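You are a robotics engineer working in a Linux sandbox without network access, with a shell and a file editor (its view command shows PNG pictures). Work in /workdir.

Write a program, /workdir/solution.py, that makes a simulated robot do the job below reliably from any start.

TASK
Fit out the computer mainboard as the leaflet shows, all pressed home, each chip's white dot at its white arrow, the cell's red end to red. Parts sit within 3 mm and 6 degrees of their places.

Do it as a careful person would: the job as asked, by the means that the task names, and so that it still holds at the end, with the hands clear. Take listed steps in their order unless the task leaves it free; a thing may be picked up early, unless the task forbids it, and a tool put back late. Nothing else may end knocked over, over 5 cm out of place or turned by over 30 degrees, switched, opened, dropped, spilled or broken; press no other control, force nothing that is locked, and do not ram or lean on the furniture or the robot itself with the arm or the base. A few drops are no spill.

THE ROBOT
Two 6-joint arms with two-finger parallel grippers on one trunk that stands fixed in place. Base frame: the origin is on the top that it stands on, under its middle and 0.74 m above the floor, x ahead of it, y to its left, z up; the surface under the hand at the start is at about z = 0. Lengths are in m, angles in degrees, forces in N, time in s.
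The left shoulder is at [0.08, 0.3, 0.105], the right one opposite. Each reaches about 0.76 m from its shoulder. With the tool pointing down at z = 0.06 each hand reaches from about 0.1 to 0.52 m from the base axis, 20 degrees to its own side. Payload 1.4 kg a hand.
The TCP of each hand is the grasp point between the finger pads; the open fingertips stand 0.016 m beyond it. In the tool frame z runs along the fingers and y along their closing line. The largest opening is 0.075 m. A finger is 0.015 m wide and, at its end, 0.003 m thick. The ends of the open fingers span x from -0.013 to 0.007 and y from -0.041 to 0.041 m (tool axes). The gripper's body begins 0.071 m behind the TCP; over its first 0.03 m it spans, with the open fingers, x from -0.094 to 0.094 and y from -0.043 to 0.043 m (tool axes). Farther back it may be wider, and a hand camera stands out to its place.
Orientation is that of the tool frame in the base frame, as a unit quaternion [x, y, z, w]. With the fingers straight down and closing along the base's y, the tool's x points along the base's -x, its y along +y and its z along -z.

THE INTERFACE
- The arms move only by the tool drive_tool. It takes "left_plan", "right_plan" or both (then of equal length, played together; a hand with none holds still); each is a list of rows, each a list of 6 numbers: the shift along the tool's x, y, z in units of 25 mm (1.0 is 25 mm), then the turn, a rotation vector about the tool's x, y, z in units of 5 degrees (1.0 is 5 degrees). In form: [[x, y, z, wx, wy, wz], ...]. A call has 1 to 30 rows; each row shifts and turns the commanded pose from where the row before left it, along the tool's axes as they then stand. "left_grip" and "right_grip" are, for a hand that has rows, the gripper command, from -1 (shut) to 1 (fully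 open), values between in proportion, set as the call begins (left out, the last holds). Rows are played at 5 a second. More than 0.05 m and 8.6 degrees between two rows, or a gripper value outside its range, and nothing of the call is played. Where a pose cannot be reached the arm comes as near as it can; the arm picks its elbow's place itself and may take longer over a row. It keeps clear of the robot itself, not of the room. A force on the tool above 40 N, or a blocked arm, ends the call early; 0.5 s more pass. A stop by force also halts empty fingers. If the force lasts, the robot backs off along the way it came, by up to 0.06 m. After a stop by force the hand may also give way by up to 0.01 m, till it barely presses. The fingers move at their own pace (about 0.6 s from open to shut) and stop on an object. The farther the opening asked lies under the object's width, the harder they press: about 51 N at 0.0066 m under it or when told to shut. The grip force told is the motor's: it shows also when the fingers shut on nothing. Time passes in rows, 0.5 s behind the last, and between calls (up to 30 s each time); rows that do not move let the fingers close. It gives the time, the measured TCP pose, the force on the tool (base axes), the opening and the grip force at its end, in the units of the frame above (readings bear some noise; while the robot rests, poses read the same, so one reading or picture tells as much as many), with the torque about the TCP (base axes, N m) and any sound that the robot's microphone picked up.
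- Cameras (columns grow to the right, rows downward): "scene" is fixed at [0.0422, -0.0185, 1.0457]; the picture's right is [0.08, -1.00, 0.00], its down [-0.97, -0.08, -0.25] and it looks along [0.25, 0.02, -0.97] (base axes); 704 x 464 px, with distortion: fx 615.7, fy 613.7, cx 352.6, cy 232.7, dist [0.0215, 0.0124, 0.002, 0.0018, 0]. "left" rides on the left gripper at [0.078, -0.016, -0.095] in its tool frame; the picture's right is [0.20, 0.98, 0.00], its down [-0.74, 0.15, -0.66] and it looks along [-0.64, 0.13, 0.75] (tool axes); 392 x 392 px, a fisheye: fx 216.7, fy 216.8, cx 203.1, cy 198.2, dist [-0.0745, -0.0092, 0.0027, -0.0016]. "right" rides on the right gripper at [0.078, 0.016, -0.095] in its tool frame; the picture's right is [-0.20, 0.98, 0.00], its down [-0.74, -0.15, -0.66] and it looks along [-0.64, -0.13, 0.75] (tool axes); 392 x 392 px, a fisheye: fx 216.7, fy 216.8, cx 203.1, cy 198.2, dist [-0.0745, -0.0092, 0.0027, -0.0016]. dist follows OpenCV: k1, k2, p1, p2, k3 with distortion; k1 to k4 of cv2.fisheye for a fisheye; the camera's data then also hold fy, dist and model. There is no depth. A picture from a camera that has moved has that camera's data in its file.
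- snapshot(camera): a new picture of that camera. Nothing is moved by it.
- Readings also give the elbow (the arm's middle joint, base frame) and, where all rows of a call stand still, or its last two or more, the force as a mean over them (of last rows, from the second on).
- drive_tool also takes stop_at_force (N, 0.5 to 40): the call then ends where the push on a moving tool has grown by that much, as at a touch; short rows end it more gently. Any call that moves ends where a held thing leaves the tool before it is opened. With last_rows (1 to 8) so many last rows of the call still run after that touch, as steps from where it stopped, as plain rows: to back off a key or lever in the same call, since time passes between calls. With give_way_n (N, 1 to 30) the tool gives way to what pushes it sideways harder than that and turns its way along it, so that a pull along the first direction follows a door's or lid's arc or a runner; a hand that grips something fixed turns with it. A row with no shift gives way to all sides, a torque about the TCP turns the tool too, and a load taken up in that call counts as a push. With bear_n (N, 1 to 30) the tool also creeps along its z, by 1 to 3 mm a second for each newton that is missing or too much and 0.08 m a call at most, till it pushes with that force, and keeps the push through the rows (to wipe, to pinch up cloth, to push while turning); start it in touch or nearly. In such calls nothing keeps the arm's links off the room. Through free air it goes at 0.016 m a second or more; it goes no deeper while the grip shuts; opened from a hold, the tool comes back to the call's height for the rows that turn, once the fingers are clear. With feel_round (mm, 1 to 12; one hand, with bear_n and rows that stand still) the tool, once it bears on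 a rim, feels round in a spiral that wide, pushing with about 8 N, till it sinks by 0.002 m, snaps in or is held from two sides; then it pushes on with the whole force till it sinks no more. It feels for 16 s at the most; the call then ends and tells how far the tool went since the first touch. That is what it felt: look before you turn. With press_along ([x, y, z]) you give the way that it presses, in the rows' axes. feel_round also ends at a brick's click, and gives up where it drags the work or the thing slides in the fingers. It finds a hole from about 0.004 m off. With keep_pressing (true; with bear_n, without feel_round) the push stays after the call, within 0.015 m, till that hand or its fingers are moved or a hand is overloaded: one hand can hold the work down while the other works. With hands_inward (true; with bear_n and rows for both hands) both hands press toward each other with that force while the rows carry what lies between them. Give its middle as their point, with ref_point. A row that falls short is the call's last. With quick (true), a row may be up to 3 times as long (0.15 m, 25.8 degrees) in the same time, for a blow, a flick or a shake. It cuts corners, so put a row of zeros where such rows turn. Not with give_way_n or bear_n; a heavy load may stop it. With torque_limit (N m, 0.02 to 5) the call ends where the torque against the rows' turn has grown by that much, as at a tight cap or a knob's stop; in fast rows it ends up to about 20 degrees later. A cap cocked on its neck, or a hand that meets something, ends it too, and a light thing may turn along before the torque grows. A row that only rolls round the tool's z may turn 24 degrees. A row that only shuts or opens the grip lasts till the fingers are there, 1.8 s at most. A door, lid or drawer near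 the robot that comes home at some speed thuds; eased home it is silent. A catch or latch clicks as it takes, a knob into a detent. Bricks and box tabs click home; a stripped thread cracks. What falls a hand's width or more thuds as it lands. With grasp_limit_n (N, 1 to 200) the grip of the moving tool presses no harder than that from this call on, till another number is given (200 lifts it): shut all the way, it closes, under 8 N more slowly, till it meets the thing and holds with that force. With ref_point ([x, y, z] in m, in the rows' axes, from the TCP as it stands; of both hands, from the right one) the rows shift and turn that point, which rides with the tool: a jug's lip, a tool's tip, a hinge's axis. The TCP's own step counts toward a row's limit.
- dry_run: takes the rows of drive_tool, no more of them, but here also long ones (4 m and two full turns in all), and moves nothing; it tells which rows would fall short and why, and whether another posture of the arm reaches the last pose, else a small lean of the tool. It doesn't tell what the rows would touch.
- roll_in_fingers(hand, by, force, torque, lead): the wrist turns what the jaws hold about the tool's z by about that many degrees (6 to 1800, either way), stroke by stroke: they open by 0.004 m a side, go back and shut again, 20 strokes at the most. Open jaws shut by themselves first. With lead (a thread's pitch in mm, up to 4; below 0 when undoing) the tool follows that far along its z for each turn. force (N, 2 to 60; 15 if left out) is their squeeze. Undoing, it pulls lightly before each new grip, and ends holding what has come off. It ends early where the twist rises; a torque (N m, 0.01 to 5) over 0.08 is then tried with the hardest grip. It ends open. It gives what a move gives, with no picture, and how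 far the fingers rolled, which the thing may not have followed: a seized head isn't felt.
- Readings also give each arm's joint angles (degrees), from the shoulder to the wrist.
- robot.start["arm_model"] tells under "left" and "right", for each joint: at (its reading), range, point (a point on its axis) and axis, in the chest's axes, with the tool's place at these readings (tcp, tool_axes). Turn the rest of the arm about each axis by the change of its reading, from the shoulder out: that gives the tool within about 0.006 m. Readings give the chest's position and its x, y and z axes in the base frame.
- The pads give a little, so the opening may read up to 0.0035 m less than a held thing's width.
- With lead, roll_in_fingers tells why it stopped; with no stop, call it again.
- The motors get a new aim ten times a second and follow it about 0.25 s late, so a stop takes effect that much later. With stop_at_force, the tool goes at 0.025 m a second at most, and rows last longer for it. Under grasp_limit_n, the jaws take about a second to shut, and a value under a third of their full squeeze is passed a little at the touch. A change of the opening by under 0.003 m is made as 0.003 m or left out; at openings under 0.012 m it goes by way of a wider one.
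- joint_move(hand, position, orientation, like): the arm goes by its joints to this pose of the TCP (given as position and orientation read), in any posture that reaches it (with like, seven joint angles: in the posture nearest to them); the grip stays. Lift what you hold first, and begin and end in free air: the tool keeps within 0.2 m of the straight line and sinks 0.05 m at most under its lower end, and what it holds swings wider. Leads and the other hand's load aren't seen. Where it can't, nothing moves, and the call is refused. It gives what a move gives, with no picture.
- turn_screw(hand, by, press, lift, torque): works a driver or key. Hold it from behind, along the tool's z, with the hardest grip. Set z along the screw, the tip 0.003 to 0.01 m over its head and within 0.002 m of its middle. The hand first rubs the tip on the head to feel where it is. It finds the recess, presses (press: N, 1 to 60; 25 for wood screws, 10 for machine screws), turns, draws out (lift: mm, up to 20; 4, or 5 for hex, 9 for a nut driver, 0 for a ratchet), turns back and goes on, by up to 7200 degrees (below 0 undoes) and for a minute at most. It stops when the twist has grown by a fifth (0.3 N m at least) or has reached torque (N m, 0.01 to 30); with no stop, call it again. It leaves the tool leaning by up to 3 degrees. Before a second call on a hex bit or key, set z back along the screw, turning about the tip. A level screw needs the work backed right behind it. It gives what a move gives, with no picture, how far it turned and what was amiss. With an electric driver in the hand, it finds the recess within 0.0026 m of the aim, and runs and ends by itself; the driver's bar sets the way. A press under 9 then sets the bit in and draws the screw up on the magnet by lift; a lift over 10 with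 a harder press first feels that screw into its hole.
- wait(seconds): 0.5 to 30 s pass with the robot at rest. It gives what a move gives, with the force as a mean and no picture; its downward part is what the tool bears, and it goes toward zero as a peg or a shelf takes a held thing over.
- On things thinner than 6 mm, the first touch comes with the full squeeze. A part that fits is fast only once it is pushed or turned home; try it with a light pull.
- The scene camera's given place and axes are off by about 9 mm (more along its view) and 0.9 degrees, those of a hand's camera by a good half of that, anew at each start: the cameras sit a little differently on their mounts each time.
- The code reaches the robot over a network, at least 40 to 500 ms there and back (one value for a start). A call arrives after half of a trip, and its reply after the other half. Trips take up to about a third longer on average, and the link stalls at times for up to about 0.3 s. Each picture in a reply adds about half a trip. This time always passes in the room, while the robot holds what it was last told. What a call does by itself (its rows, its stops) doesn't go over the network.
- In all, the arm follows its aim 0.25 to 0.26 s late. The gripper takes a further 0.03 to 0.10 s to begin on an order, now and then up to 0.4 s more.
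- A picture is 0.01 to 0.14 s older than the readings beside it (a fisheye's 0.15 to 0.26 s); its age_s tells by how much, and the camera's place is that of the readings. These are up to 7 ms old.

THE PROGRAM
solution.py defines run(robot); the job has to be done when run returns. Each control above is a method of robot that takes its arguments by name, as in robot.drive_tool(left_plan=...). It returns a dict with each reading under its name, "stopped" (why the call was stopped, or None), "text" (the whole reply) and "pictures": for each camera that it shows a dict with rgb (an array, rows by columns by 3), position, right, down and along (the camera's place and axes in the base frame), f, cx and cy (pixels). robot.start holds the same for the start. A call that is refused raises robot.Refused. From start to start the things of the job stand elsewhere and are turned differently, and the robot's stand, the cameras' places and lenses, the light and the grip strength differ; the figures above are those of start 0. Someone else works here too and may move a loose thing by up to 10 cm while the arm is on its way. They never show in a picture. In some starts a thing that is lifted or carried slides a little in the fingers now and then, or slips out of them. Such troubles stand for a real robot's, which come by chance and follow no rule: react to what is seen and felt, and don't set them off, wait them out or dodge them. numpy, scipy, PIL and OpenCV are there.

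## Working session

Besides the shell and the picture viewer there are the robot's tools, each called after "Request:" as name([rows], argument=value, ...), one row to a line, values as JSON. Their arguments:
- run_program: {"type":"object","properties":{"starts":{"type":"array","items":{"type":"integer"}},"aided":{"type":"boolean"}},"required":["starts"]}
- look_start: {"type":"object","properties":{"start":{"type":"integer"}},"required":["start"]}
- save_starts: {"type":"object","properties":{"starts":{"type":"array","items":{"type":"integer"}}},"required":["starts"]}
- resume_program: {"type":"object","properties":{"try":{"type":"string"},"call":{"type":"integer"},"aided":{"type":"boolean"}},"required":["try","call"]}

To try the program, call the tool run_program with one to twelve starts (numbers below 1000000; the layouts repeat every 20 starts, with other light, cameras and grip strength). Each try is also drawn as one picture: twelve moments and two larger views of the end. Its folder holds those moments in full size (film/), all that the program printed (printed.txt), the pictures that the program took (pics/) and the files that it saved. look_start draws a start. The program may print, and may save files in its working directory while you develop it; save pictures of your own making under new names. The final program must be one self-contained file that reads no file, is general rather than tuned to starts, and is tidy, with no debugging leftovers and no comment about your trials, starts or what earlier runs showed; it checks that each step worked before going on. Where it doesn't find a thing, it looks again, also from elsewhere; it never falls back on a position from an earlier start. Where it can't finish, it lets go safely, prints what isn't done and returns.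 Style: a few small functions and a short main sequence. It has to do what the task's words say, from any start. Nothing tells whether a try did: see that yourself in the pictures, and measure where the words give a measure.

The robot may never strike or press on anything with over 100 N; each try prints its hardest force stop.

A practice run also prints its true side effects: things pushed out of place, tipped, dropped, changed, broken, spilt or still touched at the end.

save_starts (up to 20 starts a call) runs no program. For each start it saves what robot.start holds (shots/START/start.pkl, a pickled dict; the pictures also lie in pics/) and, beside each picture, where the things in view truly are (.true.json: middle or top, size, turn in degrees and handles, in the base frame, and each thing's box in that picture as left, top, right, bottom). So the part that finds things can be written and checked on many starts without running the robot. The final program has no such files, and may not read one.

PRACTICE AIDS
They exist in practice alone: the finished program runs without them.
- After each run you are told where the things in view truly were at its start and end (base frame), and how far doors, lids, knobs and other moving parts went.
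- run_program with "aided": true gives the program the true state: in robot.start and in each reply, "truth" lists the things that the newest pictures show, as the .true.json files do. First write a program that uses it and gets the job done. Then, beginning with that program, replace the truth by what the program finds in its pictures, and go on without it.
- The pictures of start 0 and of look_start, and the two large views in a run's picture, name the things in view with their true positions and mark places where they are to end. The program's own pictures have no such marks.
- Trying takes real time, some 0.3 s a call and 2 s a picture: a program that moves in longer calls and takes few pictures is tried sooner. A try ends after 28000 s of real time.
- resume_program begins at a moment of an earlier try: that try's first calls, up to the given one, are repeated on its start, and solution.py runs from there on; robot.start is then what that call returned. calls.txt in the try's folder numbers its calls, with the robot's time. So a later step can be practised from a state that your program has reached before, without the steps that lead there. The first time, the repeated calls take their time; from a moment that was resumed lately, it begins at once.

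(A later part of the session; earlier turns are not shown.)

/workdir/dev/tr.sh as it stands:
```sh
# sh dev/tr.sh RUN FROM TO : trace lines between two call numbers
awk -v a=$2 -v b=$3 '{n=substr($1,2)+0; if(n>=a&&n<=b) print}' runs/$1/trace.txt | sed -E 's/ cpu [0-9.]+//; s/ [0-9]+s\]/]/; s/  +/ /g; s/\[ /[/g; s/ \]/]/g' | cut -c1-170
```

```bash
cd /workdir && cat src/a_geom.py src/b_model.py
```

```text
"""Fits out the mainboard: finds board and parts with the hand cameras, sets each part in and presses it home.

Lengths are in mm and angles in degrees. Poses are 4 x 4 matrices in the board's frame: origin on the table
under the board's middle, x to the back, y to the left, z up.
"""
from collections import namedtuple
from contextlib import suppress
from copy import copy
from functools import lru_cache
from itertools import product

import cv2
import numpy as np
from numpy.linalg import inv, norm
from scipy.optimize import linear_sum_assignment
from scipy.spatial import ConvexHull
from scipy.spatial.transform import Rotation

METAL = (153, 159, 166)  # bare metal has this colour facing up; facing sideways it mirrors what is around


class Trouble(Exception):
    """A step did not work."""


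class Stopped(Trouble):
    """The robot ended a move early."""


class DeadEnd(Trouble):
    """Trying the step again at once would not help."""


# ---------------------------------------------------------------- poses and shapes

def poses(steps):
    """Poses from rows of shift and rotation vector."""
    steps = np.asarray(steps, float)
    T = np.zeros(steps.shape[:-1] + (4, 4))
    T[..., :3, :3] = Rotation.from_rotvec(np.radians(steps[..., 3:]).reshape(-1, 3)).as_matrix().reshape(T[..., :3, :3].shape)
    T[..., :3, 3], T[..., 3, 3] = steps[..., :3], 1
    return T


def pose(x=0, y=0, z=0, rx=0, ry=0, rz=0):
    return poses([x, y, z, rx, ry, rz])


def step(A, B):
    """Shift and rotation vector that lead from pose A to pose B, in A's axes."""
    T = inv(A) @ B
    return np.r_[T[:3, 3], Rotation.from_matrix(T[:3, :3]).as_rotvec(degrees=True)]


def carry(T, points):
    return points @ np.swapaxes(T[..., :3, :3], -1, -2) + T[..., None, :3, 3]


def about(pivot, by):
    """The motion that makes a step in the pivot's axes."""
    return pivot @ poses(by) @ inv(pivot)


class Solid:
    """A convex piece of one colour; its edges are sampled every `pitch` mm (0: not at all)."""

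    def __init__(self, corners, colour, pitch=2.0):
        self.corners, self.colour = np.array(corners, float), colour
        self.hull = ConvexHull(self.corners)
        self.planes = self.hull.equations[np.unique(self.hull.equations.round(4) + 0.0, axis=0, return_index=True)[1]]
        self.middle, self.mirror, self.side_colour = self.corners.mean(0), colour == METAL, np.nan
        self.radius = norm(self.corners - self.middle, axis=1).max()
        on = abs(self.corners @ self.planes[:, :3].T + self.planes[:, 3]) < 1e-3
        samples = []
        for i, j in zip(*np.nonzero(np.triu(on.astype(int) @ on.T >= 2, 1))):
            along = self.corners[j] - self.corners[i]
            length = norm(along)
            if pitch and length > 1.2:
                n = max(1, int((length - 1.5) / pitch))
                samples += [np.r_[self.corners[i] + along * (0.5 + (k - (n - 1) / 2) * pitch / length), along / length]
                            for k in range(n)]
        self.samples = np.reshape(samples, (-1, 6))


def box(xs, ys, zs, colour, pitch=2.0):
    """A box from three ranges; a single number stands for a range from -it to +it."""
    return Solid(list(product(*[(-r, r) if np.isscalar(r) else r for r in (xs, ys, zs)])), colour, pitch)


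def ring(radius, n):
    angles = (np.arange(n) + 0.5) * 2 * np.pi / n
    return zip(radius * np.cos(angles), radius * np.sin(angles))


def disc(x, y, zs, radius, colour, pitch=1.5):
    return Solid([(x + a, y + b, z) for a, b in ring(radius * 1.03, 8 if radius < 3 else 12) for z in zs], colour, pitch)


def rod(ys, radius, colour, pitch=1.5):
    return Solid([(a, y, b) for a, b in ring(radius * 1.01, 16) for y in ys], colour, pitch)


class Thing:
    """Solids that move together, at the pose T (None while it isn't known)."""

    shiny = False

    def __init__(self, solids, T=None):
        self.solids, self.T = solids, T
        self.corners = np.vstack([s.corners for s in solids])
        self.samples = np.vstack([s.samples for s in solids])
        self.colours = np.vstack([np.tile(s.colour, (len(s.samples), 1)) for s in solids])
        self.low, self.high = (np.array([end(s.corners, 0) for s in solids]) for end in (np.min, np.max))
        self.middle = (self.low.min(0) + self.high.max(0)) / 2

    def at(self, T):
        other = copy(self)
        other.T = T
        return other

    def skin(self, n):
        """About n points spread over the outside: places, normals, their solids' numbers, and the area of each."""
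        rng = np.random.default_rng(0)
        faces = np.vstack([s.corners[s.hull.simplices] for s in self.solids])
        normals = np.vstack([s.hull.equations[:, :3] for s in self.solids])
        owners = np.repeat(np.arange(len(self.solids)), [len(s.hull.simplices) for s in self.solids])
        areas = np.cumsum(norm(np.cross(faces[:, 1] - faces[:, 0], faces[:, 2] - faces[:, 0]), axis=1) / 2)
        i = rng.permutation(np.searchsorted(areas, (np.arange(n) + 0.5) * areas[-1] / n))
        points = np.einsum('nk,nkj->nj', rng.dirichlet((1, 1, 1), n), faces[i])
        bare = gap(points + 0.02 * normals[i], [self.at(pose())]) > 0
        return points[bare], normals[i][bare], owners[i][bare], areas[-1] / n


def gap(points, things, most=8.0):
    """How far each point stays clear of the things; below 0 it is inside one."""
    least = np.full(len(points), most)
    for thing in things:
        local = carry(inv(thing.T), points)
        near = np.flatnonzero(((local > thing.low.min(0) - most) & (local < thing.high.max(0) + most)).all(1))
        close = ((local[near, None] > thing.low - most) & (local[near, None] < thing.high + most)).all(2)
        for k in np.flatnonzero(close.any(0)):
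            i, planes = near[close[:, k]], thing.solids[k].planes
            least[i] = np.minimum(least[i], (local[i] @ planes[:, :3].T + planes[:, 3]).max(1))
    return least


def skyline(things):
    """A function that gives the height of the things at x and y."""
    heights, half = np.zeros((1400, 1400), np.float32), 700
    outlines = [carry(thing.T, solid.corners) for thing in things for solid in thing.solids]
    for corners in sorted(outlines, key=lambda c: c[:, 2].max()):
        cv2.fillConvexPoly(heights, cv2.convexHull(np.int32(corners[:, 1::-1].round() + half)), corners[:, 2].max())
    return lambda points: heights[tuple(np.moveaxis(np.clip(points[..., :2] + half + 0.5, 0, 1399).astype(int), -1, 0))]


def cast(things, eye, rays):
    """Distance to, and colour of, the first solid on each ray."""
    depth, colour = np.full(len(rays), 1e4), np.full((len(rays), 3), np.nan)
    for thing in things:
        origin, ways = (eye - thing.T[:3, 3]) @ thing.T[:3, :3], rays @ thing.T[:3, :3]
        for solid in thing.solids:
            to = solid.middle - origin
            cone = to @ to - solid.radius ** 2
            i = np.flatnonzero(ways @ to > np.sqrt(cone)) if cone > 0 else np.arange(len(rays))
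            if len(i):
                slope = solid.planes[:, :3] @ ways[i].T + 1e-12
                reach = -(solid.planes[:, :3] @ origin + solid.planes[:, 3])[:, None] / slope
                fronts = np.where(slope < 0, reach, -1e9)
                enter, leave = fronts.max(0), np.where(slope > 0, reach, 1e9).min(0)
                hit = (enter < leave) & (enter > 0) & (enter < depth[i])
                depth[i[hit]], colour[i[hit]] = enter[hit], solid.colour
                if solid.mirror:
                    colour[i[hit & (solid.planes[fronts.argmax(0), :3] @ thing.T[2, :3] < 0.6)]] = solid.side_colour
    return depth, colour


# ---------------------------------------------------------------- what the things look like

GREEN, BLACK, WHITE, CREAM, RED = (42, 96, 63), (42, 44, 48), (206, 212, 219), (162, 163, 152), (165, 52, 49)
MAT, TABLE, WOOD, PINK, HAND = (120, 148, 175), (29, 102, 100), (155, 130, 95), (205, 141, 171), (55, 59, 62)
PURPLE, GREY, GOLD, BLUE, VAGUE = (98, 73, 128), (107, 110, 122), (165, 135, 55), (54, 90, 184), (np.nan,) * 3
YELLOW, GAPS, CAPS = (210, 183, 62), (84, 88, 92), (140, 143, 145)
MAT_TOP, BOARD_TOP = 14.0, 27.6

# name: socket's x and y, half length, half width, colour, mark in the middle
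CHIPS = {'processor': (48, 108, 25.9, 6.8, PURPLE, GOLD), 'video chip': (48, 30, 25.9, 6.8, WHITE, GOLD),
         'clock crystal': (48, -30, 9.2, 5.1, METAL, None), 'system chip': (0, 116, 18.3, 6.8, GREY, RED),
         'letters chip': (0, 56, 18.3, 6.8, GREY, BLUE), 'sound chip': (0, -4, 18.3, 6.8, BLACK, None),
         'right port chip': (-48, 30, 25.9, 6.8, BLACK, None), 'left port chip': (-48, 108, 25.9, 6.8, BLACK, None)}
MEMORY_SLOTS = (0, -22, -44, -66)


def around(middle, half):
    return middle - half, middle + half


def cradle(x, y, foot, inner, outer, half, floor, top, colour):
    """A U-shaped rest across y."""
    return [box(around(x, inner), around(y, half), (foot, floor), colour)] + [
        box((x + s * inner, x + s * outer), around(y, half), (foot, top), colour) for s in (-1, 1)]


def board_shape():
    z = BOARD_TOP
    solids = [box(85.5, 153.6, (15, z - 1.7), CREAM, 0), box(84.5, 153, (z - 1.6, z), GREEN, 0),
              box((40.9, 67.5), (-140.5, -98.1), (z, z + 5), BLACK)]
    for x, y, length, width, _, _ in CHIPS.values():
        solids.append(box(around(x, width + 3.7), around(y, length + 1.7), (z, z + 4.2), BLACK, 2.5))
        solids.append(Solid([(x + a, y + length + b, h) for a, b in ((0, 2.9), (5.6, 7.5), (-5.6, 7.5))
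                             for h in (z, z + 0.02)], WHITE))
    solids += [box(around(x, 3.7), around(-95, 47.8), (z, z + 6), WHITE, 3) for x in MEMORY_SLOTS]
    solids += [disc(73, y, (z, z + 12), 3.8, VAGUE, 0) for y in (142, -1, -41)]
    for s in (-1, 1):
        solids += [box((s * 85.5, s * 88.7), 156.9, (MAT_TOP, z + 6.3), CREAM, 4),
                   box(88.7, (s * 153.6, s * 156.9), (MAT_TOP, z + 6.3), CREAM, 4),
                   box(around(-50, 6), around(-23 + s * 12.5, 2.9), (z, z + 6.9), METAL),
                   box(around(52.1, 7.1), around(-68.1 + s * 14.5, 1.2), (z, z + 12.5), BLACK if s > 0 else RED)]
        solids += cradle(52.1, -68.1 + s * 8, z, 7.4, 10, 2.6, z + 3.3, z + 8.5, BLACK)
    return solids


def bench_shape():
    """The table and the mat with its fixed blocks, racks and rests."""
    z = MAT_TOP
    solids = [box(900, 900, (-9, 0), TABLE, 0), box(149.1, 369.6, (z - 0.05, z), MAT, 4),
              box(149.09, 369.59, (0, z - 0.05), WOOD, 4),
              box((53.2, 66.7), (-336.4, -305), (z, 21.1), PINK), box((45.2, 53.2), (-336.4, -329.2), (z, 21.1), PINK)]
    for s in (-1, 1):
        solids += [box((s * 89.5, s * 100.5), 17.9, (z, 25.3), WOOD, 3), box(17.9, (s * 157.5, s * 168.5), (z, 25.3), WOOD, 3)]
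        solids += cradle(114.7, -235.5 + s * 9.3, z, 7.3, 9.5, 2, 19.7, 26.2, WOOD)
        solids += cradle(118.3, -320.9 + s * 12.6, z, 3.3, 6.2, 2.6, 23.8, 25.8, WOOD)
        solids += [box((x + k, x + 5.2 * k), around(-255.7 + s * 28.4, 5.8), (z, 18.7), WOOD)
                   for x in (-1, -40.1, -79.2, -118.2) for k in (-1, 1)]
    for y, lengths in ((232.3, (21.6, 14, 21.6, 14)), (320.3, (4.8, 21.6, 14, 21.6))):
        solids += [box(around(x, 6.2 if length > 5 else 4.5), around(y, length), (z, 24.2), PINK)
                   for x, length in zip((-110, -40, 30, 100), lengths)]
    return solids


def room_shape():
    """The wall, and what lies beyond the table."""
    return [box(900, (-600, -521), (0, 900), VAGUE, 0), box((300, 900), 900, (0, 1), VAGUE, 0)]


def stand_shape(margin):
    """The leaflet on its stand, with a margin to both sides."""
    return [Solid([(x, s * (210 + margin), z) for x, z in ((158, 0), (336, 270), (345, 0)) for s in (-1, 1)], VAGUE, 0)]


def leaflet_shape():
    return [Solid([(x + 0.66 * z, y, z) for x, y, z in product((front, 160.5), (-half, half), zs)], colour, 4)
            for front, half, zs, colour in ((160, 210, (1, 200), WHITE), (159.9, 195, (27, 199), GREEN))]


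def chip_shape(length, width, colour, mark):
    """Origin in the middle of the top, the dot toward +y."""
    solids = [box(width, length, (-4.5, 0), colour, 1.5), disc(0, length - 4.9, (0, 0.03), 1.7, WHITE, 1)]
    solids += [box((s * (width - 0.3), s * (width + 1.1)), length - 0.8, (-8, -2), VAGUE, 0) for s in (-1, 1)]
    if mark:
        solids.append(box(5.5, 8.1, (0, 0.05), mark, 1) if mark == GOLD else disc(0, 0, (0, 0.05), 4.3, mark, 1))
    return solids


def memory_shape():
    """Origin in the middle of the top edge, the chips toward -x."""
    return [box(0.6, 44.7, (-21, 0), GREEN)] + [box((-3.1, -0.6), around(y, 9), (-12.3, -2.2), BLACK) for y in (-27, 0, 27)]


def cell_shape():
    return [rod((-5.6, 12), 7.3, BLUE), rod((-12, -5.6), 7.3, RED)]


def fuse_shape():
    return [rod((-10, 10), 2.7, WHITE)] + [rod((s * 10, s * 16), 3.1, CAPS) for s in (-1, 1)]


def modulator_shape():
    jack = Solid([(x, a - 10.4, b - 7.9) for a, b in ring(4.1, 12) for x in (13.85, 21.6)], GOLD, 1)
    return [box(13.84, 21.89, (-18.2, -0.05), METAL, 1.2), box(13.85, 21.9, (-0.05, 0), METAL, 1.2),
            box(8, (-6, 18), (0.85, 0.9), YELLOW, 1), box((-9.9, -8), (-4.3, 16), (-23.4, -18.2), GOLD, 1), jack]


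def sink_shape():
    """The gaps between the fins count as dark stripes."""
    return ([box(9.6, 25.9, (-12.4, 0), METAL, 1.2), box(9.5, 28.5, (-14.2, -12.4), METAL, 1.2)]
            + [box(around(x, 1.4), 25.95, (-12, 0.05), GAPS, 1.2) for x in (-6.66, -2.22, 2.22, 6.66)]
            + [box(6, (s * 26.4, s * 28.5), (-18, -14.2), METAL, 1) for s in (-1, 1)])


def finger_shape(side):
    """A finger in the tool's axes, with its pad at y = 0."""
    def section(z, back, front, thick):
        return [(x, side * y, z) for x in (back, front) for y in (0.2, 0.2 + thick)]
    tip, knee, root = section(16, -6, 6.7, 2.8), section(-14, -28.5, 8.4, 6.7), section(-45, -49, 9.2, 18.7)
    return [Solid(tip + knee, HAND, 1), Solid(knee + root, HAND, 0), Solid(root + section(-62, -90, 10, 28), HAND, 0)]


FINGERS = {side: Thing(finger_shape(side)) for side in (-1, 1)}
PALM = Thing([box((-94, 14), 52, (-100, -62), HAND, 0)])
TIP = 16.4


def hand_at(T, opening):
    return [FINGERS[side].at(T @ pose(y=side * opening / 2)) for side in (-1, 1)] + [PALM.at(T)]


def trunk_shape(other_side):
    """The camera's pole, the arms' feet and the other arm at rest, in the robot's base frame."""
    y = 300 * other_side
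    return ([disc(0, 0, (0, 900), 55, VAGUE, 0), box((0, 510), around(y, 65), (170, 420), VAGUE, 0),
             box((290, 510), around(y, 65), (85, 170), VAGUE, 0)]
            + [disc(60, s * 300, (0, 145), 46, VAGUE, 0) for s in (-1, 1)]
            + [box((10, 110), (s * 160, s * 385), (0, 6), VAGUE, 0) for s in (-1, 1)])
```

Request:
run_program(starts=[85,133,142,145,153,141,150,157,144,146,148,159], aided=true)

```text
start 85: the program ran to its end; ended at 1014 s after 642 calls; force stops 0; side effects: none; picture: runs/020_start85/film.png
truly, at the start (base frame, m): processor chip middle [0.393, 0.158, 0.024], turned -90.0 degrees; video chip middle [0.323, 0.246, 0.024], turned -90.0 degrees; clock crystal middle [0.253, 0.246, 0.024], turned -90.0 degrees; red-spot program chip middle [0.323, 0.158, 0.024], turned -90.0 degrees; blue-spot program chip middle [0.393, 0.246, 0.024], turned -90.0 degrees; sound chip middle [0.463, 0.158, 0.024], turned -90.0 degrees; port chip middle [0.463, 0.246, 0.024], turned -90.0 degrees; port chip middle [0.253, 0.158, 0.024], turned 90.0 degrees; clock cell middle [0.477, -0.309, 0.027], turned -90.0 degrees; ceramic fuse middle [0.482, -0.394, 0.026], turned -90.0 degrees; modulator can middle [0.358, -0.438, 0.023], turned 118.0 degrees; memory module middle [0.243, -0.329, 0.024], turned -90.0 degrees; memory module middle [0.282, -0.329, 0.024], turned -90.0 degrees; memory module middle [0.321, -0.329, 0.024], turned -90.0 degrees; memory module middle [0.36, -0.329, 0.024], turned -90.0 degrees; heat sink middle [0.187, -0.409, 0.01], turned -74.0 degrees
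truly, at the end (base frame, m): processor chip middle [0.411, 0.034, 0.033], turned -90.0 degrees; video chip middle [0.411, -0.044, 0.033], turned -90.0 degrees; clock crystal middle [0.411, -0.104, 0.033], turned -90.0 degrees; red-spot program chip middle [0.363, 0.042, 0.033], turned -90.0 degrees; blue-spot program chip middle [0.363, -0.018, 0.033], turned -90.0 degrees; sound chip middle [0.363, -0.078, 0.033], turned -90.0 degrees; port chip middle [0.315, 0.034, 0.033], turned -90.0 degrees; port chip middle [0.315, -0.044, 0.033], turned -90.0 degrees; clock cell middle [0.415, -0.142, 0.039], turned -90.0 degrees; ceramic fuse middle [0.313, -0.097, 0.038], turned -90.0 degrees; modulator can middle [0.421, -0.193, 0.041], turned -90.0 degrees; memory module middle [0.34, -0.168, 0.039], turned -90.0 degrees; memory module middle [0.362, -0.168, 0.039], turned -90.0 degrees; memory module middle [0.318, -0.169, 0.039], turned -90.0 degrees; memory module middle [0.296, -0.169, 0.039], turned -90.0 degrees; heat sink middle [0.411, -0.044, 0.043], turned -90.0 degrees
clock crystal top press 144
All parts are fitted.
calls 642 looks 93 time 1014 cpu 74 dry 54

start 133: the program ran to its end; ended at 869 s after 675 calls; force stops 0; side effects: none; picture: runs/020_start133/film.png
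truly, at the start (base frame, m): processor chip middle [0.343, 0.158, 0.024], turned -90.0 degrees; video chip middle [0.273, 0.246, 0.024], turned -90.0 degrees; clock crystal middle [0.203, 0.246, 0.024], turned -90.0 degrees; red-spot program chip middle [0.273, 0.158, 0.024], turned -90.0 degrees; blue-spot program chip middle [0.343, 0.246, 0.024], turned -90.0 degrees; sound chip middle [0.413, 0.158, 0.024], turned -90.0 degrees; port chip middle [0.413, 0.246, 0.024], turned -90.0 degrees; port chip middle [0.203, 0.158, 0.024], turned 90.0 degrees; clock cell middle [0.427, -0.309, 0.027], turned -90.0 degrees; ceramic fuse middle [0.432, -0.394, 0.026], turned -90.0 degrees; modulator can middle [0.299, -0.455, 0.017], turned -51.0 degrees; memory module middle [0.193, -0.329, 0.024], turned -90.0 degrees; memory module middle [0.232, -0.329, 0.024], turned -90.0 degrees; memory module middle [0.271, -0.329, 0.024], turned -90.0 degrees; memory module middle [0.31, -0.329, 0.024], turned -90.0 degrees; heat sink middle [0.355, -0.356, 0.023], turned 151.0 degrees
truly, at the end (base frame, m): processor chip middle [0.361, 0.034, 0.033], turned -90.0 degrees; video chip middle [0.361, -0.044, 0.033], turned -90.0 degrees; clock crystal middle [0.361, -0.104, 0.033], turned -90.0 degrees; red-spot program chip middle [0.313, 0.042, 0.033], turned -90.0 degrees; blue-spot program chip middle [0.313, -0.018, 0.033], turned -90.0 degrees; sound chip middle [0.313, -0.078, 0.033], turned -90.0 degrees; port chip middle [0.265, -0.044, 0.033], turned -90.0 degrees; port chip middle [0.265, 0.034, 0.033], turned -90.0 degrees; clock cell middle [0.365, -0.142, 0.038], turned -90.0 degrees; ceramic fuse middle [0.263, -0.097, 0.038], turned -90.0 degrees; modulator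 can middle [0.371, -0.193, 0.041], turned -90.0 degrees; memory module middle [0.312, -0.169, 0.039], turned -90.0 degrees; memory module middle [0.268, -0.169, 0.039], turned -90.0 degrees; memory module middle [0.29, -0.169, 0.039], turned -90.0 degrees; memory module middle [0.246, -0.169, 0.039], turned -90.0 degrees; heat sink middle [0.361, -0.044, 0.043], turned -90.0 degrees
All parts are fitted.
calls 675 looks 90 time 869 cpu 75 dry 95

start 142: the program ran to its end; ended at 1006 s after 571 calls; force stops 0; side effects: none; picture: runs/020_start142/film.png
truly, at the start (base frame, m): processor chip middle [0.393, 0.158, 0.024], turned -90.0 degrees; video chip middle [0.323, 0.246, 0.024], turned -90.0 degrees; clock crystal middle [0.253, 0.246, 0.024], turned -90.0 degrees; red-spot program chip middle [0.323, 0.158, 0.024], turned -90.0 degrees; blue-spot program chip middle [0.393, 0.246, 0.024], turned -90.0 degrees; sound chip middle [0.463, 0.158, 0.024], turned -90.0 degrees; port chip middle [0.463, 0.246, 0.024], turned -90.0 degrees; port chip middle [0.253, 0.158, 0.024], turned 90.0 degrees; clock cell middle [0.477, -0.309, 0.027], turned -90.0 degrees; ceramic fuse middle [0.482, -0.394, 0.026], turned -90.0 degrees; modulator can middle [0.291, -0.436, 0.023], turned -39.0 degrees; memory module middle [0.243, -0.329, 0.024], turned -90.0 degrees; memory module middle [0.282, -0.329, 0.024], turned -90.0 degrees; memory module middle [0.321, -0.329, 0.024], turned -90.0 degrees; memory module middle [0.36, -0.329, 0.024], turned -90.0 degrees; heat sink middle [0.395, -0.457, 0.016], turned -93.0 degrees
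truly, at the end (base frame, m): processor chip middle [0.411, 0.034, 0.033], turned -90.0 degrees; video chip middle [0.411, -0.044, 0.033], turned -90.0 degrees; clock crystal middle [0.411, -0.104, 0.033], turned -90.0 degrees; red-spot program chip middle [0.363, 0.042, 0.033], turned -90.0 degrees; blue-spot program chip middle [0.363, -0.018, 0.033], turned -90.0 degrees; sound chip middle [0.363, -0.078, 0.033], turned -90.0 degrees; port chip middle [0.315, -0.044, 0.033], turned -90.0 degrees; port chip middle [0.315, 0.034, 0.033], turned -90.0 degrees; clock cell middle [0.415, -0.142, 0.038], turned -90.0 degrees; ceramic fuse middle [0.313, -0.097, 0.038], turned -90.0 degrees; modulator can middle [0.421, -0.193, 0.041], turned -90.0 degrees; memory module middle [0.362, -0.169, 0.039], turned -90.0 degrees; memory module middle [0.318, -0.169, 0.039], turned -90.0 degrees; memory module middle [0.34, -0.169, 0.039], turned -90.0 degrees; memory module middle [0.296, -0.169, 0.039], turned -90.0 degrees; heat sink middle [0.411, -0.044, 0.043], turned -90.0 degrees
clock crystal: out of the left arm's reach [128]
clock crystal top press 166
All parts are fitted.
calls 571 looks 95 time 1006 cpu 73 dry 49

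start 145: the program ran to its end; ended at 826 s after 577 calls; force stops 0; side effects: none; picture: runs/020_start145/film.png
truly, at the start (base frame, m): processor chip middle [0.393, 0.158, 0.024], turned -90.0 degrees; video chip middle [0.323, 0.246, 0.024], turned -90.0 degrees; clock crystal middle [0.253, 0.246, 0.024], turned -90.0 degrees; red-spot program chip middle [0.323, 0.158, 0.024], turned -90.0 degrees; blue-spot program chip middle [0.393, 0.246, 0.024], turned -90.0 degrees; sound chip middle [0.463, 0.158, 0.024], turned -90.0 degrees; port chip middle [0.463, 0.246, 0.024], turned -90.0 degrees; port chip middle [0.253, 0.158, 0.024], turned 90.0 degrees; clock cell middle [0.477, -0.309, 0.027], turned -90.0 degrees; ceramic fuse middle [0.482, -0.394, 0.026], turned -90.0 degrees; modulator can middle [0.358, -0.438, 0.023], turned 118.0 degrees; memory module middle [0.243, -0.329, 0.024], turned -90.0 degrees; memory module middle [0.282, -0.329, 0.024], turned -90.0 degrees; memory module middle [0.321, -0.329, 0.024], turned -90.0 degrees; memory module middle [0.36, -0.329, 0.024], turned -90.0 degrees; heat sink middle [0.187, -0.409, 0.01], turned -74.0 degrees
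truly, at the end (base frame, m): processor chip middle [0.411, 0.034, 0.033], turned -90.0 degrees; video chip middle [0.411, -0.044, 0.033], turned -90.0 degrees; clock crystal middle [0.411, -0.104, 0.033], turned -90.0 degrees; red-spot program chip middle [0.363, 0.042, 0.033], turned -90.0 degrees; blue-spot program chip middle [0.363, -0.018, 0.033], turned -90.0 degrees; sound chip middle [0.363, -0.078, 0.033], turned -90.0 degrees; port chip middle [0.315, 0.034, 0.033], turned -90.0 degrees; port chip middle [0.315, -0.044, 0.033], turned -90.0 degrees; clock cell middle [0.415, -0.142, 0.039], turned -90.0 degrees; ceramic fuse middle [0.313, -0.097, 0.038], turned -90.0 degrees; modulator can middle [0.421, -0.193, 0.041], turned -90.0 degrees; memory module middle [0.34, -0.168, 0.039], turned -90.0 degrees; memory module middle [0.362, -0.169, 0.039], turned -90.0 degrees; memory module middle [0.318, -0.169, 0.039], turned -90.0 degrees; memory module middle [0.296, -0.169, 0.039], turned -90.0 degrees; heat sink middle [0.411, -0.044, 0.043], turned -90.0 degrees
All parts are fitted.
calls 577 looks 90 time 826 cpu 74 dry 61

start 153: the program ran to its end; ended at 920 s after 580 calls; force stops 0; side effects: none; picture: runs/020_start153/film.png
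truly, at the start (base frame, m): processor chip middle [0.343, 0.158, 0.024], turned -90.0 degrees; video chip middle [0.273, 0.246, 0.024], turned -90.0 degrees; red-spot program chip middle [0.273, 0.158, 0.024], turned -90.0 degrees; blue-spot program chip middle [0.343, 0.246, 0.024], turned -90.0 degrees; sound chip middle [0.413, 0.158, 0.024], turned -90.0 degrees; port chip middle [0.413, 0.246, 0.024], turned -90.0 degrees; port chip middle [0.203, 0.158, 0.024], turned 90.0 degrees; clock cell middle [0.427, -0.309, 0.027], turned -90.0 degrees; ceramic fuse middle [0.432, -0.394, 0.026], turned -90.0 degrees; modulator can middle [0.299, -0.455, 0.017], turned -51.0 degrees; memory module middle [0.193, -0.329, 0.024], turned -90.0 degrees; memory module middle [0.232, -0.329, 0.024], turned -90.0 degrees; memory module middle [0.271, -0.329, 0.024], turned -90.0 degrees; memory module middle [0.31, -0.329, 0.024], turned -90.0 degrees; heat sink middle [0.355, -0.356, 0.023], turned 151.0 degrees; monitor plug middle [0.301, 0.403, 0.006], turned -90.0 degrees
truly, at the end (base frame, m): processor chip middle [0.361, 0.034, 0.033], turned -90.0 degrees; video chip middle [0.361, -0.044, 0.033], turned -90.0 degrees; clock crystal middle [0.361, -0.104, 0.033], turned -90.0 degrees; red-spot program chip middle [0.313, 0.042, 0.033], turned -90.0 degrees; blue-spot program chip middle [0.313, -0.018, 0.033], turned -90.0 degrees; sound chip middle [0.313, -0.078, 0.033], turned -90.0 degrees; port chip middle [0.265, 0.034, 0.033], turned -90.0 degrees; port chip middle [0.265, -0.044, 0.033], turned -90.0 degrees; clock cell middle [0.365, -0.142, 0.038], turned -90.0 degrees; ceramic fuse middle [0.263, -0.097, 0.038], turned -90.0 degrees; modulator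 can middle [0.371, -0.193, 0.041], turned -90.0 degrees; memory module middle [0.268, -0.169, 0.039], turned -90.0 degrees; memory module middle [0.246, -0.169, 0.039], turned -90.0 degrees; memory module middle [0.312, -0.169, 0.039], turned -90.0 degrees; memory module middle [0.29, -0.169, 0.039], turned -90.0 degrees; heat sink middle [0.361, -0.044, 0.043], turned -91.0 degrees
All parts are fitted.
calls 580 looks 92 time 920 cpu 76 dry 67

start 141: the program ran to its end; ended at 878 s after 582 calls; force stops 0; side effects: none; picture: runs/020_start141/film.png
truly, at the start (base frame, m): processor chip middle [0.343, 0.308, 0.024], turned -90.0 degrees; video chip middle [0.273, 0.396, 0.024], turned -90.0 degrees; clock crystal middle [0.203, 0.396, 0.024], turned -90.0 degrees; red-spot program chip middle [0.273, 0.308, 0.024], turned -90.0 degrees; blue-spot program chip middle [0.343, 0.396, 0.024], turned -90.0 degrees; sound chip middle [0.413, 0.308, 0.024], turned -90.0 degrees; port chip middle [0.413, 0.396, 0.024], turned -90.0 degrees; port chip middle [0.203, 0.308, 0.024], turned 90.0 degrees; clock cell middle [0.427, -0.159, 0.027], turned -90.0 degrees; ceramic fuse middle [0.432, -0.244, 0.026], turned -90.0 degrees; modulator can middle [0.343, -0.265, 0.027], turned -15.0 degrees; memory module middle [0.193, -0.179, 0.024], turned -90.0 degrees; memory module middle [0.232, -0.179, 0.024], turned -90.0 degrees; memory module middle [0.271, -0.179, 0.024], turned -90.0 degrees; memory module middle [0.31, -0.179, 0.024], turned -90.0 degrees; heat sink middle [0.479, -0.191, 0.016], turned 160.0 degrees
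truly, at the end (base frame, m): processor chip middle [0.361, 0.184, 0.033], turned -90.0 degrees; video chip middle [0.361, 0.106, 0.033], turned -90.0 degrees; clock crystal middle [0.361, 0.046, 0.033], turned -90.0 degrees; red-spot program chip middle [0.313, 0.192, 0.033], turned -90.0 degrees; blue-spot program chip middle [0.313, 0.132, 0.033], turned -90.0 degrees; sound chip middle [0.313, 0.072, 0.033], turned -90.0 degrees; port chip middle [0.265, 0.184, 0.033], turned -90.0 degrees; port chip middle [0.265, 0.106, 0.033], turned -90.0 degrees; clock cell middle [0.365, 0.008, 0.038], turned -90.0 degrees; ceramic fuse middle [0.263, 0.053, 0.038], turned -90.0 degrees; modulator can middle [0.371, -0.043, 0.041], turned -90.0 degrees; memory module middle [0.312, -0.019, 0.039], turned -90.0 degrees; memory module middle [0.29, -0.019, 0.039], turned -90.0 degrees; memory module middle [0.268, -0.019, 0.039], turned -90.0 degrees; memory module middle [0.246, -0.019, 0.039], turned -90.0 degrees; heat sink middle [0.361, 0.106, 0.043], turned -90.0 degrees
All parts are fitted.
calls 582 looks 83 time 878 cpu 62 dry 73

start 150: the program ran to its end; ended at 986 s after 651 calls; force stops 0; side effects: none; picture: runs/020_start150/film.png
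truly, at the start (base frame, m): processor chip middle [0.393, 0.308, 0.024], turned -90.0 degrees; video chip middle [0.323, 0.396, 0.024], turned -90.0 degrees; clock crystal middle [0.253, 0.396, 0.024], turned -90.0 degrees; red-spot program chip middle [0.323, 0.308, 0.024], turned -90.0 degrees; blue-spot program chip middle [0.393, 0.396, 0.024], turned -90.0 degrees; sound chip middle [0.463, 0.308, 0.024], turned -90.0 degrees; port chip middle [0.463, 0.396, 0.024], turned -90.0 degrees; port chip middle [0.253, 0.308, 0.024], turned 90.0 degrees; clock cell middle [0.477, -0.159, 0.027], turned -90.0 degrees; ceramic fuse middle [0.482, -0.244, 0.026], turned -90.0 degrees; modulator can middle [0.393, -0.272, 0.024], turned 90.0 degrees; memory module middle [0.243, -0.179, 0.024], turned -90.0 degrees; memory module middle [0.282, -0.179, 0.024], turned -90.0 degrees; memory module middle [0.321, -0.179, 0.024], turned -90.0 degrees; memory module middle [0.36, -0.179, 0.024], turned -90.0 degrees; heat sink middle [0.194, -0.148, 0.009], turned 99.0 degrees
truly, at the end (base frame, m): processor chip middle [0.411, 0.184, 0.033], turned -90.0 degrees; video chip middle [0.411, 0.106, 0.033], turned -90.0 degrees; clock crystal middle [0.411, 0.046, 0.033], turned -90.0 degrees; red-spot program chip middle [0.363, 0.192, 0.033], turned -90.0 degrees; blue-spot program chip middle [0.363, 0.132, 0.033], turned -90.0 degrees; sound chip middle [0.363, 0.072, 0.033], turned -90.0 degrees; port chip middle [0.315, 0.106, 0.033], turned -90.0 degrees; port chip middle [0.315, 0.184, 0.033], turned -90.0 degrees; clock cell middle [0.415, 0.008, 0.038], turned -90.0 degrees; ceramic fuse middle [0.313, 0.053, 0.038], turned -90.0 degrees; modulator can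 middle [0.421, -0.043, 0.041], turned -90.0 degrees; memory module middle [0.318, -0.019, 0.039], turned -90.0 degrees; memory module middle [0.34, -0.019, 0.039], turned -90.0 degrees; memory module middle [0.362, -0.019, 0.039], turned -90.0 degrees; memory module middle [0.296, -0.019, 0.039], turned -90.0 degrees; heat sink middle [0.411, 0.106, 0.043], turned 90.0 degrees
cell top press 497
heat sink: it lies otherwise than it seemed [590]
heat sink missed 609
All parts are fitted.
calls 651 looks 95 time 985 cpu 112 dry 90

start 157: the program ran to its end; ended at 977 s after 636 calls; force stops 0; side effects: none; picture: runs/020_start157/film.png
truly, at the start (base frame, m): processor chip middle [0.343, 0.258, 0.024], turned -90.0 degrees; video chip middle [0.273, 0.346, 0.024], turned -90.0 degrees; clock crystal middle [0.203, 0.346, 0.024], turned -90.0 degrees; red-spot program chip middle [0.273, 0.258, 0.024], turned -90.0 degrees; blue-spot program chip middle [0.343, 0.346, 0.024], turned -90.0 degrees; sound chip middle [0.413, 0.258, 0.024], turned -90.0 degrees; port chip middle [0.413, 0.346, 0.024], turned -90.0 degrees; port chip middle [0.203, 0.258, 0.024], turned 90.0 degrees; clock cell middle [0.427, -0.209, 0.027], turned -90.0 degrees; ceramic fuse middle [0.432, -0.294, 0.026], turned -90.0 degrees; modulator can middle [0.352, -0.363, 0.018], turned 2.0 degrees; memory module middle [0.193, -0.229, 0.024], turned -90.0 degrees; memory module middle [0.232, -0.229, 0.024], turned -90.0 degrees; memory module middle [0.271, -0.229, 0.024], turned -90.0 degrees; memory module middle [0.31, -0.229, 0.024], turned -90.0 degrees; heat sink middle [0.368, -0.209, 0.023], turned -90.0 degrees
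truly, at the end (base frame, m): processor chip middle [0.361, 0.134, 0.033], turned -90.0 degrees; video chip middle [0.361, 0.056, 0.033], turned -90.0 degrees; clock crystal middle [0.361, -0.004, 0.033], turned -90.0 degrees; red-spot program chip middle [0.313, 0.142, 0.033], turned -90.0 degrees; blue-spot program chip middle [0.313, 0.082, 0.033], turned -90.0 degrees; sound chip middle [0.313, 0.022, 0.033], turned -90.0 degrees; port chip middle [0.265, 0.134, 0.033], turned -90.0 degrees; port chip middle [0.265, 0.056, 0.033], turned -90.0 degrees; clock cell middle [0.365, -0.042, 0.038], turned -90.0 degrees; ceramic fuse middle [0.263, 0.003, 0.038], turned -90.0 degrees; modulator can middle [0.371, -0.093, 0.041], turned -90.0 degrees; memory module middle [0.29, -0.069, 0.039], turned -90.0 degrees; memory module middle [0.312, -0.069, 0.039], turned -90.0 degrees; memory module middle [0.246, -0.069, 0.039], turned -90.0 degrees; memory module middle [0.268, -0.069, 0.039], turned -90.0 degrees; heat sink middle [0.361, 0.056, 0.043], turned -90.0 degrees
All parts are fitted.
calls 636 looks 95 time 977 cpu 77 dry 83

start 144: the program ran to its end; ended at 735 s after 541 calls; force stops 0; side effects: none; picture: runs/020_start144/film.png
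truly, at the start (base frame, m): processor chip middle [0.393, 0.258, 0.024], turned -90.0 degrees; video chip middle [0.323, 0.346, 0.024], turned -90.0 degrees; clock crystal middle [0.253, 0.346, 0.024], turned -90.0 degrees; red-spot program chip middle [0.323, 0.258, 0.024], turned -90.0 degrees; blue-spot program chip middle [0.393, 0.346, 0.024], turned -90.0 degrees; sound chip middle [0.463, 0.258, 0.024], turned -90.0 degrees; port chip middle [0.463, 0.346, 0.024], turned -90.0 degrees; port chip middle [0.253, 0.258, 0.024], turned 90.0 degrees; clock cell middle [0.477, -0.209, 0.027], turned -90.0 degrees; ceramic fuse middle [0.482, -0.294, 0.026], turned -90.0 degrees; modulator can middle [0.312, -0.326, 0.023], turned 144.0 degrees; memory module middle [0.243, -0.229, 0.024], turned -90.0 degrees; memory module middle [0.282, -0.229, 0.024], turned -90.0 degrees; memory module middle [0.321, -0.229, 0.024], turned -90.0 degrees; memory module middle [0.36, -0.229, 0.024], turned -90.0 degrees; heat sink middle [0.394, -0.252, 0.023], turned 86.0 degrees
truly, at the end (base frame, m): processor chip middle [0.411, 0.134, 0.033], turned -90.0 degrees; video chip middle [0.411, 0.056, 0.033], turned -90.0 degrees; clock crystal middle [0.411, -0.004, 0.033], turned -90.0 degrees; red-spot program chip middle [0.363, 0.142, 0.033], turned -90.0 degrees; blue-spot program chip middle [0.363, 0.082, 0.033], turned -90.0 degrees; sound chip middle [0.363, 0.022, 0.033], turned -90.0 degrees; port chip middle [0.315, 0.056, 0.033], turned -90.0 degrees; port chip middle [0.315, 0.134, 0.033], turned -90.0 degrees; clock cell middle [0.415, -0.042, 0.038], turned -90.0 degrees; ceramic fuse middle [0.313, 0.003, 0.038], turned -90.0 degrees; modulator can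 middle [0.421, -0.093, 0.041], turned -90.0 degrees; memory module middle [0.296, -0.069, 0.039], turned -90.0 degrees; memory module middle [0.34, -0.069, 0.039], turned -90.0 degrees; memory module middle [0.318, -0.069, 0.039], turned -90.0 degrees; memory module middle [0.362, -0.069, 0.039], turned -90.0 degrees; heat sink middle [0.411, 0.056, 0.043], turned 90.0 degrees
All parts are fitted.
calls 541 looks 84 time 735 cpu 61 dry 56

start 146: the program ran to its end; ended at 801 s after 597 calls; force stops 0; side effects: none; picture: runs/020_start146/film.png
truly, at the start (base frame, m): processor chip middle [0.393, 0.258, 0.024], turned -90.0 degrees; video chip middle [0.323, 0.346, 0.024], turned -90.0 degrees; clock crystal middle [0.253, 0.346, 0.024], turned -90.0 degrees; red-spot program chip middle [0.323, 0.258, 0.024], turned -90.0 degrees; blue-spot program chip middle [0.393, 0.346, 0.024], turned -90.0 degrees; sound chip middle [0.463, 0.258, 0.024], turned -90.0 degrees; port chip middle [0.463, 0.346, 0.024], turned -90.0 degrees; port chip middle [0.253, 0.258, 0.024], turned 90.0 degrees; clock cell middle [0.477, -0.209, 0.027], turned -90.0 degrees; ceramic fuse middle [0.482, -0.294, 0.026], turned -90.0 degrees; modulator can middle [0.503, -0.356, 0.013], turned 5.0 degrees; memory module middle [0.243, -0.229, 0.024], turned -90.0 degrees; memory module middle [0.282, -0.229, 0.024], turned -90.0 degrees; memory module middle [0.321, -0.229, 0.024], turned -90.0 degrees; memory module middle [0.36, -0.229, 0.024], turned -90.0 degrees; heat sink middle [0.288, -0.34, 0.02], turned 153.0 degrees
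truly, at the end (base frame, m): processor chip middle [0.411, 0.134, 0.033], turned -90.0 degrees; video chip middle [0.411, 0.056, 0.033], turned -90.0 degrees; clock crystal middle [0.411, -0.004, 0.033], turned -90.0 degrees; red-spot program chip middle [0.363, 0.142, 0.033], turned -90.0 degrees; blue-spot program chip middle [0.363, 0.082, 0.033], turned -90.0 degrees; sound chip middle [0.363, 0.022, 0.033], turned -90.0 degrees; port chip middle [0.315, 0.134, 0.033], turned -90.0 degrees; port chip middle [0.315, 0.056, 0.033], turned -90.0 degrees; clock cell middle [0.415, -0.042, 0.038], turned -90.0 degrees; ceramic fuse middle [0.313, 0.003, 0.038], turned -91.0 degrees; modulator can middle [0.421, -0.093, 0.041], turned -90.0 degrees; memory module middle [0.34, -0.069, 0.039], turned -90.0 degrees; memory module middle [0.362, -0.069, 0.039], turned -90.0 degrees; memory module middle [0.296, -0.069, 0.039], turned -90.0 degrees; memory module middle [0.318, -0.069, 0.039], turned -90.0 degrees; heat sink middle [0.411, 0.056, 0.043], turned -91.0 degrees
All parts are fitted.
calls 597 looks 86 time 800 cpu 68 dry 48

start 148: the program ran to its end; ended at 1066 s after 626 calls; force stops 0; side effects: none; picture: runs/020_start148/film.png
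truly, at the start (base frame, m): processor chip middle [0.393, 0.258, 0.024], turned -90.0 degrees; video chip middle [0.323, 0.346, 0.024], turned -90.0 degrees; clock crystal middle [0.253, 0.346, 0.024], turned -90.0 degrees; red-spot program chip middle [0.323, 0.258, 0.024], turned -90.0 degrees; blue-spot program chip middle [0.393, 0.346, 0.024], turned -90.0 degrees; sound chip middle [0.463, 0.258, 0.024], turned -90.0 degrees; port chip middle [0.463, 0.346, 0.024], turned -90.0 degrees; port chip middle [0.253, 0.258, 0.024], turned 90.0 degrees; clock cell middle [0.477, -0.209, 0.027], turned -90.0 degrees; ceramic fuse middle [0.482, -0.294, 0.026], turned -90.0 degrees; modulator can middle [0.404, -0.275, 0.027], turned -81.0 degrees; memory module middle [0.243, -0.229, 0.024], turned -90.0 degrees; memory module middle [0.282, -0.229, 0.024], turned -90.0 degrees; memory module middle [0.321, -0.229, 0.024], turned -90.0 degrees; memory module middle [0.36, -0.229, 0.024], turned -90.0 degrees; heat sink middle [0.282, -0.36, 0.01], turned 10.0 degrees
truly, at the end (base frame, m): processor chip middle [0.411, 0.134, 0.033], turned -90.0 degrees; video chip middle [0.411, 0.056, 0.033], turned -90.0 degrees; clock crystal middle [0.411, -0.004, 0.033], turned -90.0 degrees; red-spot program chip middle [0.363, 0.142, 0.033], turned -90.0 degrees; blue-spot program chip middle [0.363, 0.082, 0.033], turned -90.0 degrees; sound chip middle [0.363, 0.022, 0.033], turned -90.0 degrees; port chip middle [0.315, 0.134, 0.033], turned -90.0 degrees; port chip middle [0.315, 0.056, 0.033], turned -90.0 degrees; clock cell middle [0.415, -0.042, 0.038], turned -90.0 degrees; ceramic fuse middle [0.313, 0.003, 0.038], turned -90.0 degrees; modulator can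 middle [0.421, -0.093, 0.041], turned -90.0 degrees; memory module middle [0.296, -0.069, 0.039], turned -90.0 degrees; memory module middle [0.362, -0.069, 0.039], turned -90.0 degrees; memory module middle [0.318, -0.069, 0.039], turned -90.0 degrees; memory module middle [0.34, -0.069, 0.039], turned -90.0 degrees; heat sink middle [0.411, 0.056, 0.043], turned -90.0 degrees
All parts are fitted.
calls 626 looks 95 time 1066 cpu 78 dry 60

start 159: the program ran to its end; ended at 809 s after 592 calls; force stops 0; side effects: none; picture: runs/020_start159/film.png
truly, at the start (base frame, m): processor chip middle [0.393, 0.258, 0.024], turned -90.0 degrees; video chip middle [0.323, 0.346, 0.024], turned -90.0 degrees; clock crystal middle [0.253, 0.346, 0.024], turned -90.0 degrees; red-spot program chip middle [0.323, 0.258, 0.024], turned -90.0 degrees; blue-spot program chip middle [0.393, 0.346, 0.024], turned -90.0 degrees; sound chip middle [0.463, 0.258, 0.024], turned -90.0 degrees; port chip middle [0.463, 0.346, 0.024], turned -90.0 degrees; port chip middle [0.253, 0.258, 0.024], turned 90.0 degrees; clock cell middle [0.477, -0.209, 0.027], turned -90.0 degrees; ceramic fuse middle [0.482, -0.294, 0.026], turned -90.0 degrees; modulator can middle [0.364, -0.347, 0.021], turned -129.0 degrees; memory module middle [0.243, -0.229, 0.024], turned -90.0 degrees; memory module middle [0.282, -0.229, 0.024], turned -90.0 degrees; memory module middle [0.321, -0.229, 0.024], turned -90.0 degrees; memory module middle [0.36, -0.229, 0.024], turned -90.0 degrees; heat sink middle [0.458, -0.364, 0.016], turned 57.0 degrees
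truly, at the end (base frame, m): processor chip middle [0.411, 0.134, 0.033], turned -91.0 degrees; video chip middle [0.411, 0.056, 0.033], turned -90.0 degrees; clock crystal middle [0.411, -0.004, 0.033], turned -91.0 degrees; red-spot program chip middle [0.363, 0.142, 0.033], turned -90.0 degrees; blue-spot program chip middle [0.363, 0.082, 0.033], turned -91.0 degrees; sound chip middle [0.363, 0.022, 0.033], turned -90.0 degrees; port chip middle [0.315, 0.056, 0.033], turned -90.0 degrees; port chip middle [0.315, 0.134, 0.033], turned -90.0 degrees; clock cell middle [0.415, -0.042, 0.038], turned -90.0 degrees; ceramic fuse middle [0.313, 0.003, 0.038], turned -90.0 degrees; modulator can middle [0.421, -0.093, 0.041], turned -90.0 degrees; memory module middle [0.318, -0.069, 0.039], turned -90.0 degrees; memory module middle [0.34, -0.069, 0.039], turned -90.0 degrees; memory module middle [0.362, -0.069, 0.039], turned -90.0 degrees; memory module middle [0.296, -0.069, 0.039], turned -90.0 degrees; heat sink middle [0.411, 0.056, 0.043], turned -91.0 degrees
All parts are fitted.
calls 592 looks 92 time 809 cpu 75 dry 52
```

```bash
cd /workdir && sh dev/tr.sh 020_start142 112 175 | cut -c1-190 | head -70
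```

```text
[112] picked o 10.6
[112] travel load z 74 125 84 lift 0
[115] look 24 l [49. -22. 59.] corr [-0. -0.4 -0.4 0.2 0.1 0.1] fit 0.77 
[115] in hand [-0.43 -0. -0.25 -0. 0.02 0.] ['0.90/14', '0.52/23', '0.68/21'] o 10.6
[116] settle n=1 [0.48 0.33 0.82 0.39 0.03 -0.01]
[117] look 25 l [49. -22. 58.] corr [0.1 0.1 -0.2 -0. 0. 0.1] fit 0.73 
[117] in hand [3.04 0.16 -0.04 -0.01 -9.52 0.01] ['0.72/12', '0.54/24', '0.74/27'] o 10.6
[118] travel load z 75 111 71 lift 4
[120] look 26 l [-53. 182. 74.] corr [1.1 0.7 0.8 -0.1 -0.2 -0.4] fit 0.77 
[120] in hand [-0.04 -0.04 -0.02 0. -0.09 -0.] ['0.60/22', '0.60/22', '0.57/22'] o 10.6
[124] settle n=3 [0.2 0.04 -1.14 0.14 0.05 0.]
[126] settle n=2 [0.04 0.01 0.66 0.14 0.05 0.08]
[128] TROUBLE out of the left arm's reach
[128] ===== clock crystal
[128] travel bare z 63 98 87 lift 2
[130] look 27 l [-53. 176. 89.] corr [0.1 0.6 0.4 -0.1 -0.2 0.1] fit 0.74 
[130] travel bare z 89 89 87 lift 0
[132] look 28 l [-44. 177. 88.] corr [0.2 0.1 -0.3 -0.1 -0.1 -0.1] fit 0.73 
[132] travel bare z 88 88 87 lift 0
[134] look 29 l [-41. 189. 87.] corr [0.1 -0.1 -0. -0.2 0.1 0.1] fit 0.77 
[134] lying clock crystal (-52.2 186.2 19.6 yaw 130 tilt 166) q 0.48
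[134] measured q 0.36 0.75/78 (-52.9 185.6 18.1 yaw 130 tilt 0)
[134] measured q 0.45 0.26/5 (-53.0 185.7 19.6 yaw 130 tilt 166)
[134] measured q 0.33 0.73/73 (-52.5 185.3 18.5 yaw 124 tilt 3)
[134] measured q -0.07 0.63/30 (-56.2 186.2 20.7 yaw 134 tilt 91)
[134] measured q 0.49 0.25/8 (-52.0 186.3 18.5 yaw 130 tilt 177)
[134] measured q 0.19 0.34/13 (-59.3 188.6 20.7 yaw 135 tilt 90)
[134] measured q 0.37 0.73/77 (-52.9 185.6 18.1 yaw 130 tilt 1)
[134] measured q 0.01 0.34/37 (-48.2 189.2 18.1 yaw 130 tilt 0)
[134] measured q 0.09 0.33/36 (-56.0 182.7 18.1 yaw 130 tilt 0)
[134] inspect True 0.33/36 (-52.9 185.6 18.1 yaw 130 tilt 1)
[134] PLAN clock crystal right from (-52.9 185.5 22.1 yaw 130 tilt 1) to (48.0 -30.0 37.0 yaw -0 tilt 0) w 18 slant 8/8 yaw -0 tip -3.5
[134] travel bare z 86 111 111 lift 0
[135] travel bare z 118 118 70 lift 0
[137] look 30 r [-51. 182. 70.] corr [0. -0.4 -0.3 -0. -0.1 -0.1] fit 0.72 
[137] dot clock crystal 29.1
[137] recheck [0.38 0.07 -0. -0. 0. -0.1] ['0.97/36', '0.97/36'] q [0.52]
[139] look 31 r [-51. 182. 47.] corr [-0.5 -0. -0.5 -0.1 0.1 0.] fit 0.68 
[139] recheck [-0.64 0.43 0. -0. -0. 0.01] ['0.90/25', '0.60/20'] q [0.34]
[140] settle n=1 [0.39 0.11 -0.55 0.06 -0.18 0.03]
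[141] settle n=1 [0.22 -0.41 0.16 0.06 -0.18 0.05]
[145] settle n=2 [-0.27 0.08 -0.16 0.16 0.03 0.05]
[147] picked o 17.7
[147] travel load z 73 98 85 lift 2
[150] look 32 r [46. -31. 67.] corr [0.2 -0.9 0.6 -0.1 0.2 0.] fit 0.77 
[150] in hand [0. 0. 0. 0. 0. 0.] ['0.00/0', '0.42/13', '0.39/13'] o 17.7
[151] settle n=1 [0.01 -0.42 -1.07 -0.15 0.11 -0.23]
[152] look 33 r [47. -30. 57.] corr [0. -0.1 -0.2 0.1 0.1 0.] fit 0.76 
[152] in hand [-0.77 -0.13 -0.47 -0.01 0.01 0.03] ['0.42/6', '0.29/9', '0.49/14'] o 17.7
[157] settle n=5 [0.06 -0.38 -0.37 0.02 0.14 -0.06]
[158] set_on True n=6 [0.71 -0.68 2.34 -0.09 -0.09 -0.19]
[159] press [0.27 -0.74 -0.46 -0.1 -0.09 0.] F [1.6 0.8 7.5] o 17.7
[160] press [0.05 -0.92 -1.86 -0.21 0.14 -0.1] F [1.4 0.5 16.1] o 17.7
[161] press [-0.47 -0.85 -2.95 -0.21 0.48 -0.05] F [-1. -0.9 22.3] o 17.7
[162] press [-2.11 -1.97 -7.02 -0.57 0.94 -0.] F [-1.1 -0.8 27.] o 17.7
[163] press [0.23 -0.23 0.12 0.13 0.03 -0.01] F [1.3 0.5 3.4] o 17.7
[164] look 34 r [46. -30. 50.] corr [0.1 -0.2 0.4 -0. -0. -0.1] fit 0.78 
[164] in hand [-0.5 -0.19 -0.35 -0.01 -0.02 0.02] ['1.00/16', '0.33/9', '1.00/16'] o 17.7
[166] TROUBLE top press
[168] look 35 r [51. -29. 69.] corr [-0.2 0.3 -0.1 -0.1 -0.1 0.] fit 0.78 
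[169] settle n=1 [0.2 -0.79 -1.69 -0.2 0.03 -0.19]
[170] set_on True n=2 [0.47 -0.04 2.11 0. 0.16 0.28]
[171] press [0.28 -0.24 0.51 -0.12 0.15 0.22] F [-3. -1.4 8.] o 0.0
[172] TEXT heard: snap
[172] press [-0.1 -0.41 -1.94 -0.23 0.5 0.24] F [-0.8 -0.5 16.8] o 0.0
[173] press [0.34 0.05 0.91 -0.01 0.16 0.35] F [-1.9 0.3 0.3] o 0.0
[174] ===== system chip
[174] PLAN system chip left from (-40.0 232.3 28.8 yaw -0 tilt 0) to (0.0 116.0 37.0 yaw -0 tilt 0) w 16 slant 0/0 yaw -90 tip -3.9
[174] travel bare z 76 120 120 lift 0
[175] travel bare z 112 112 76 lift 0
```

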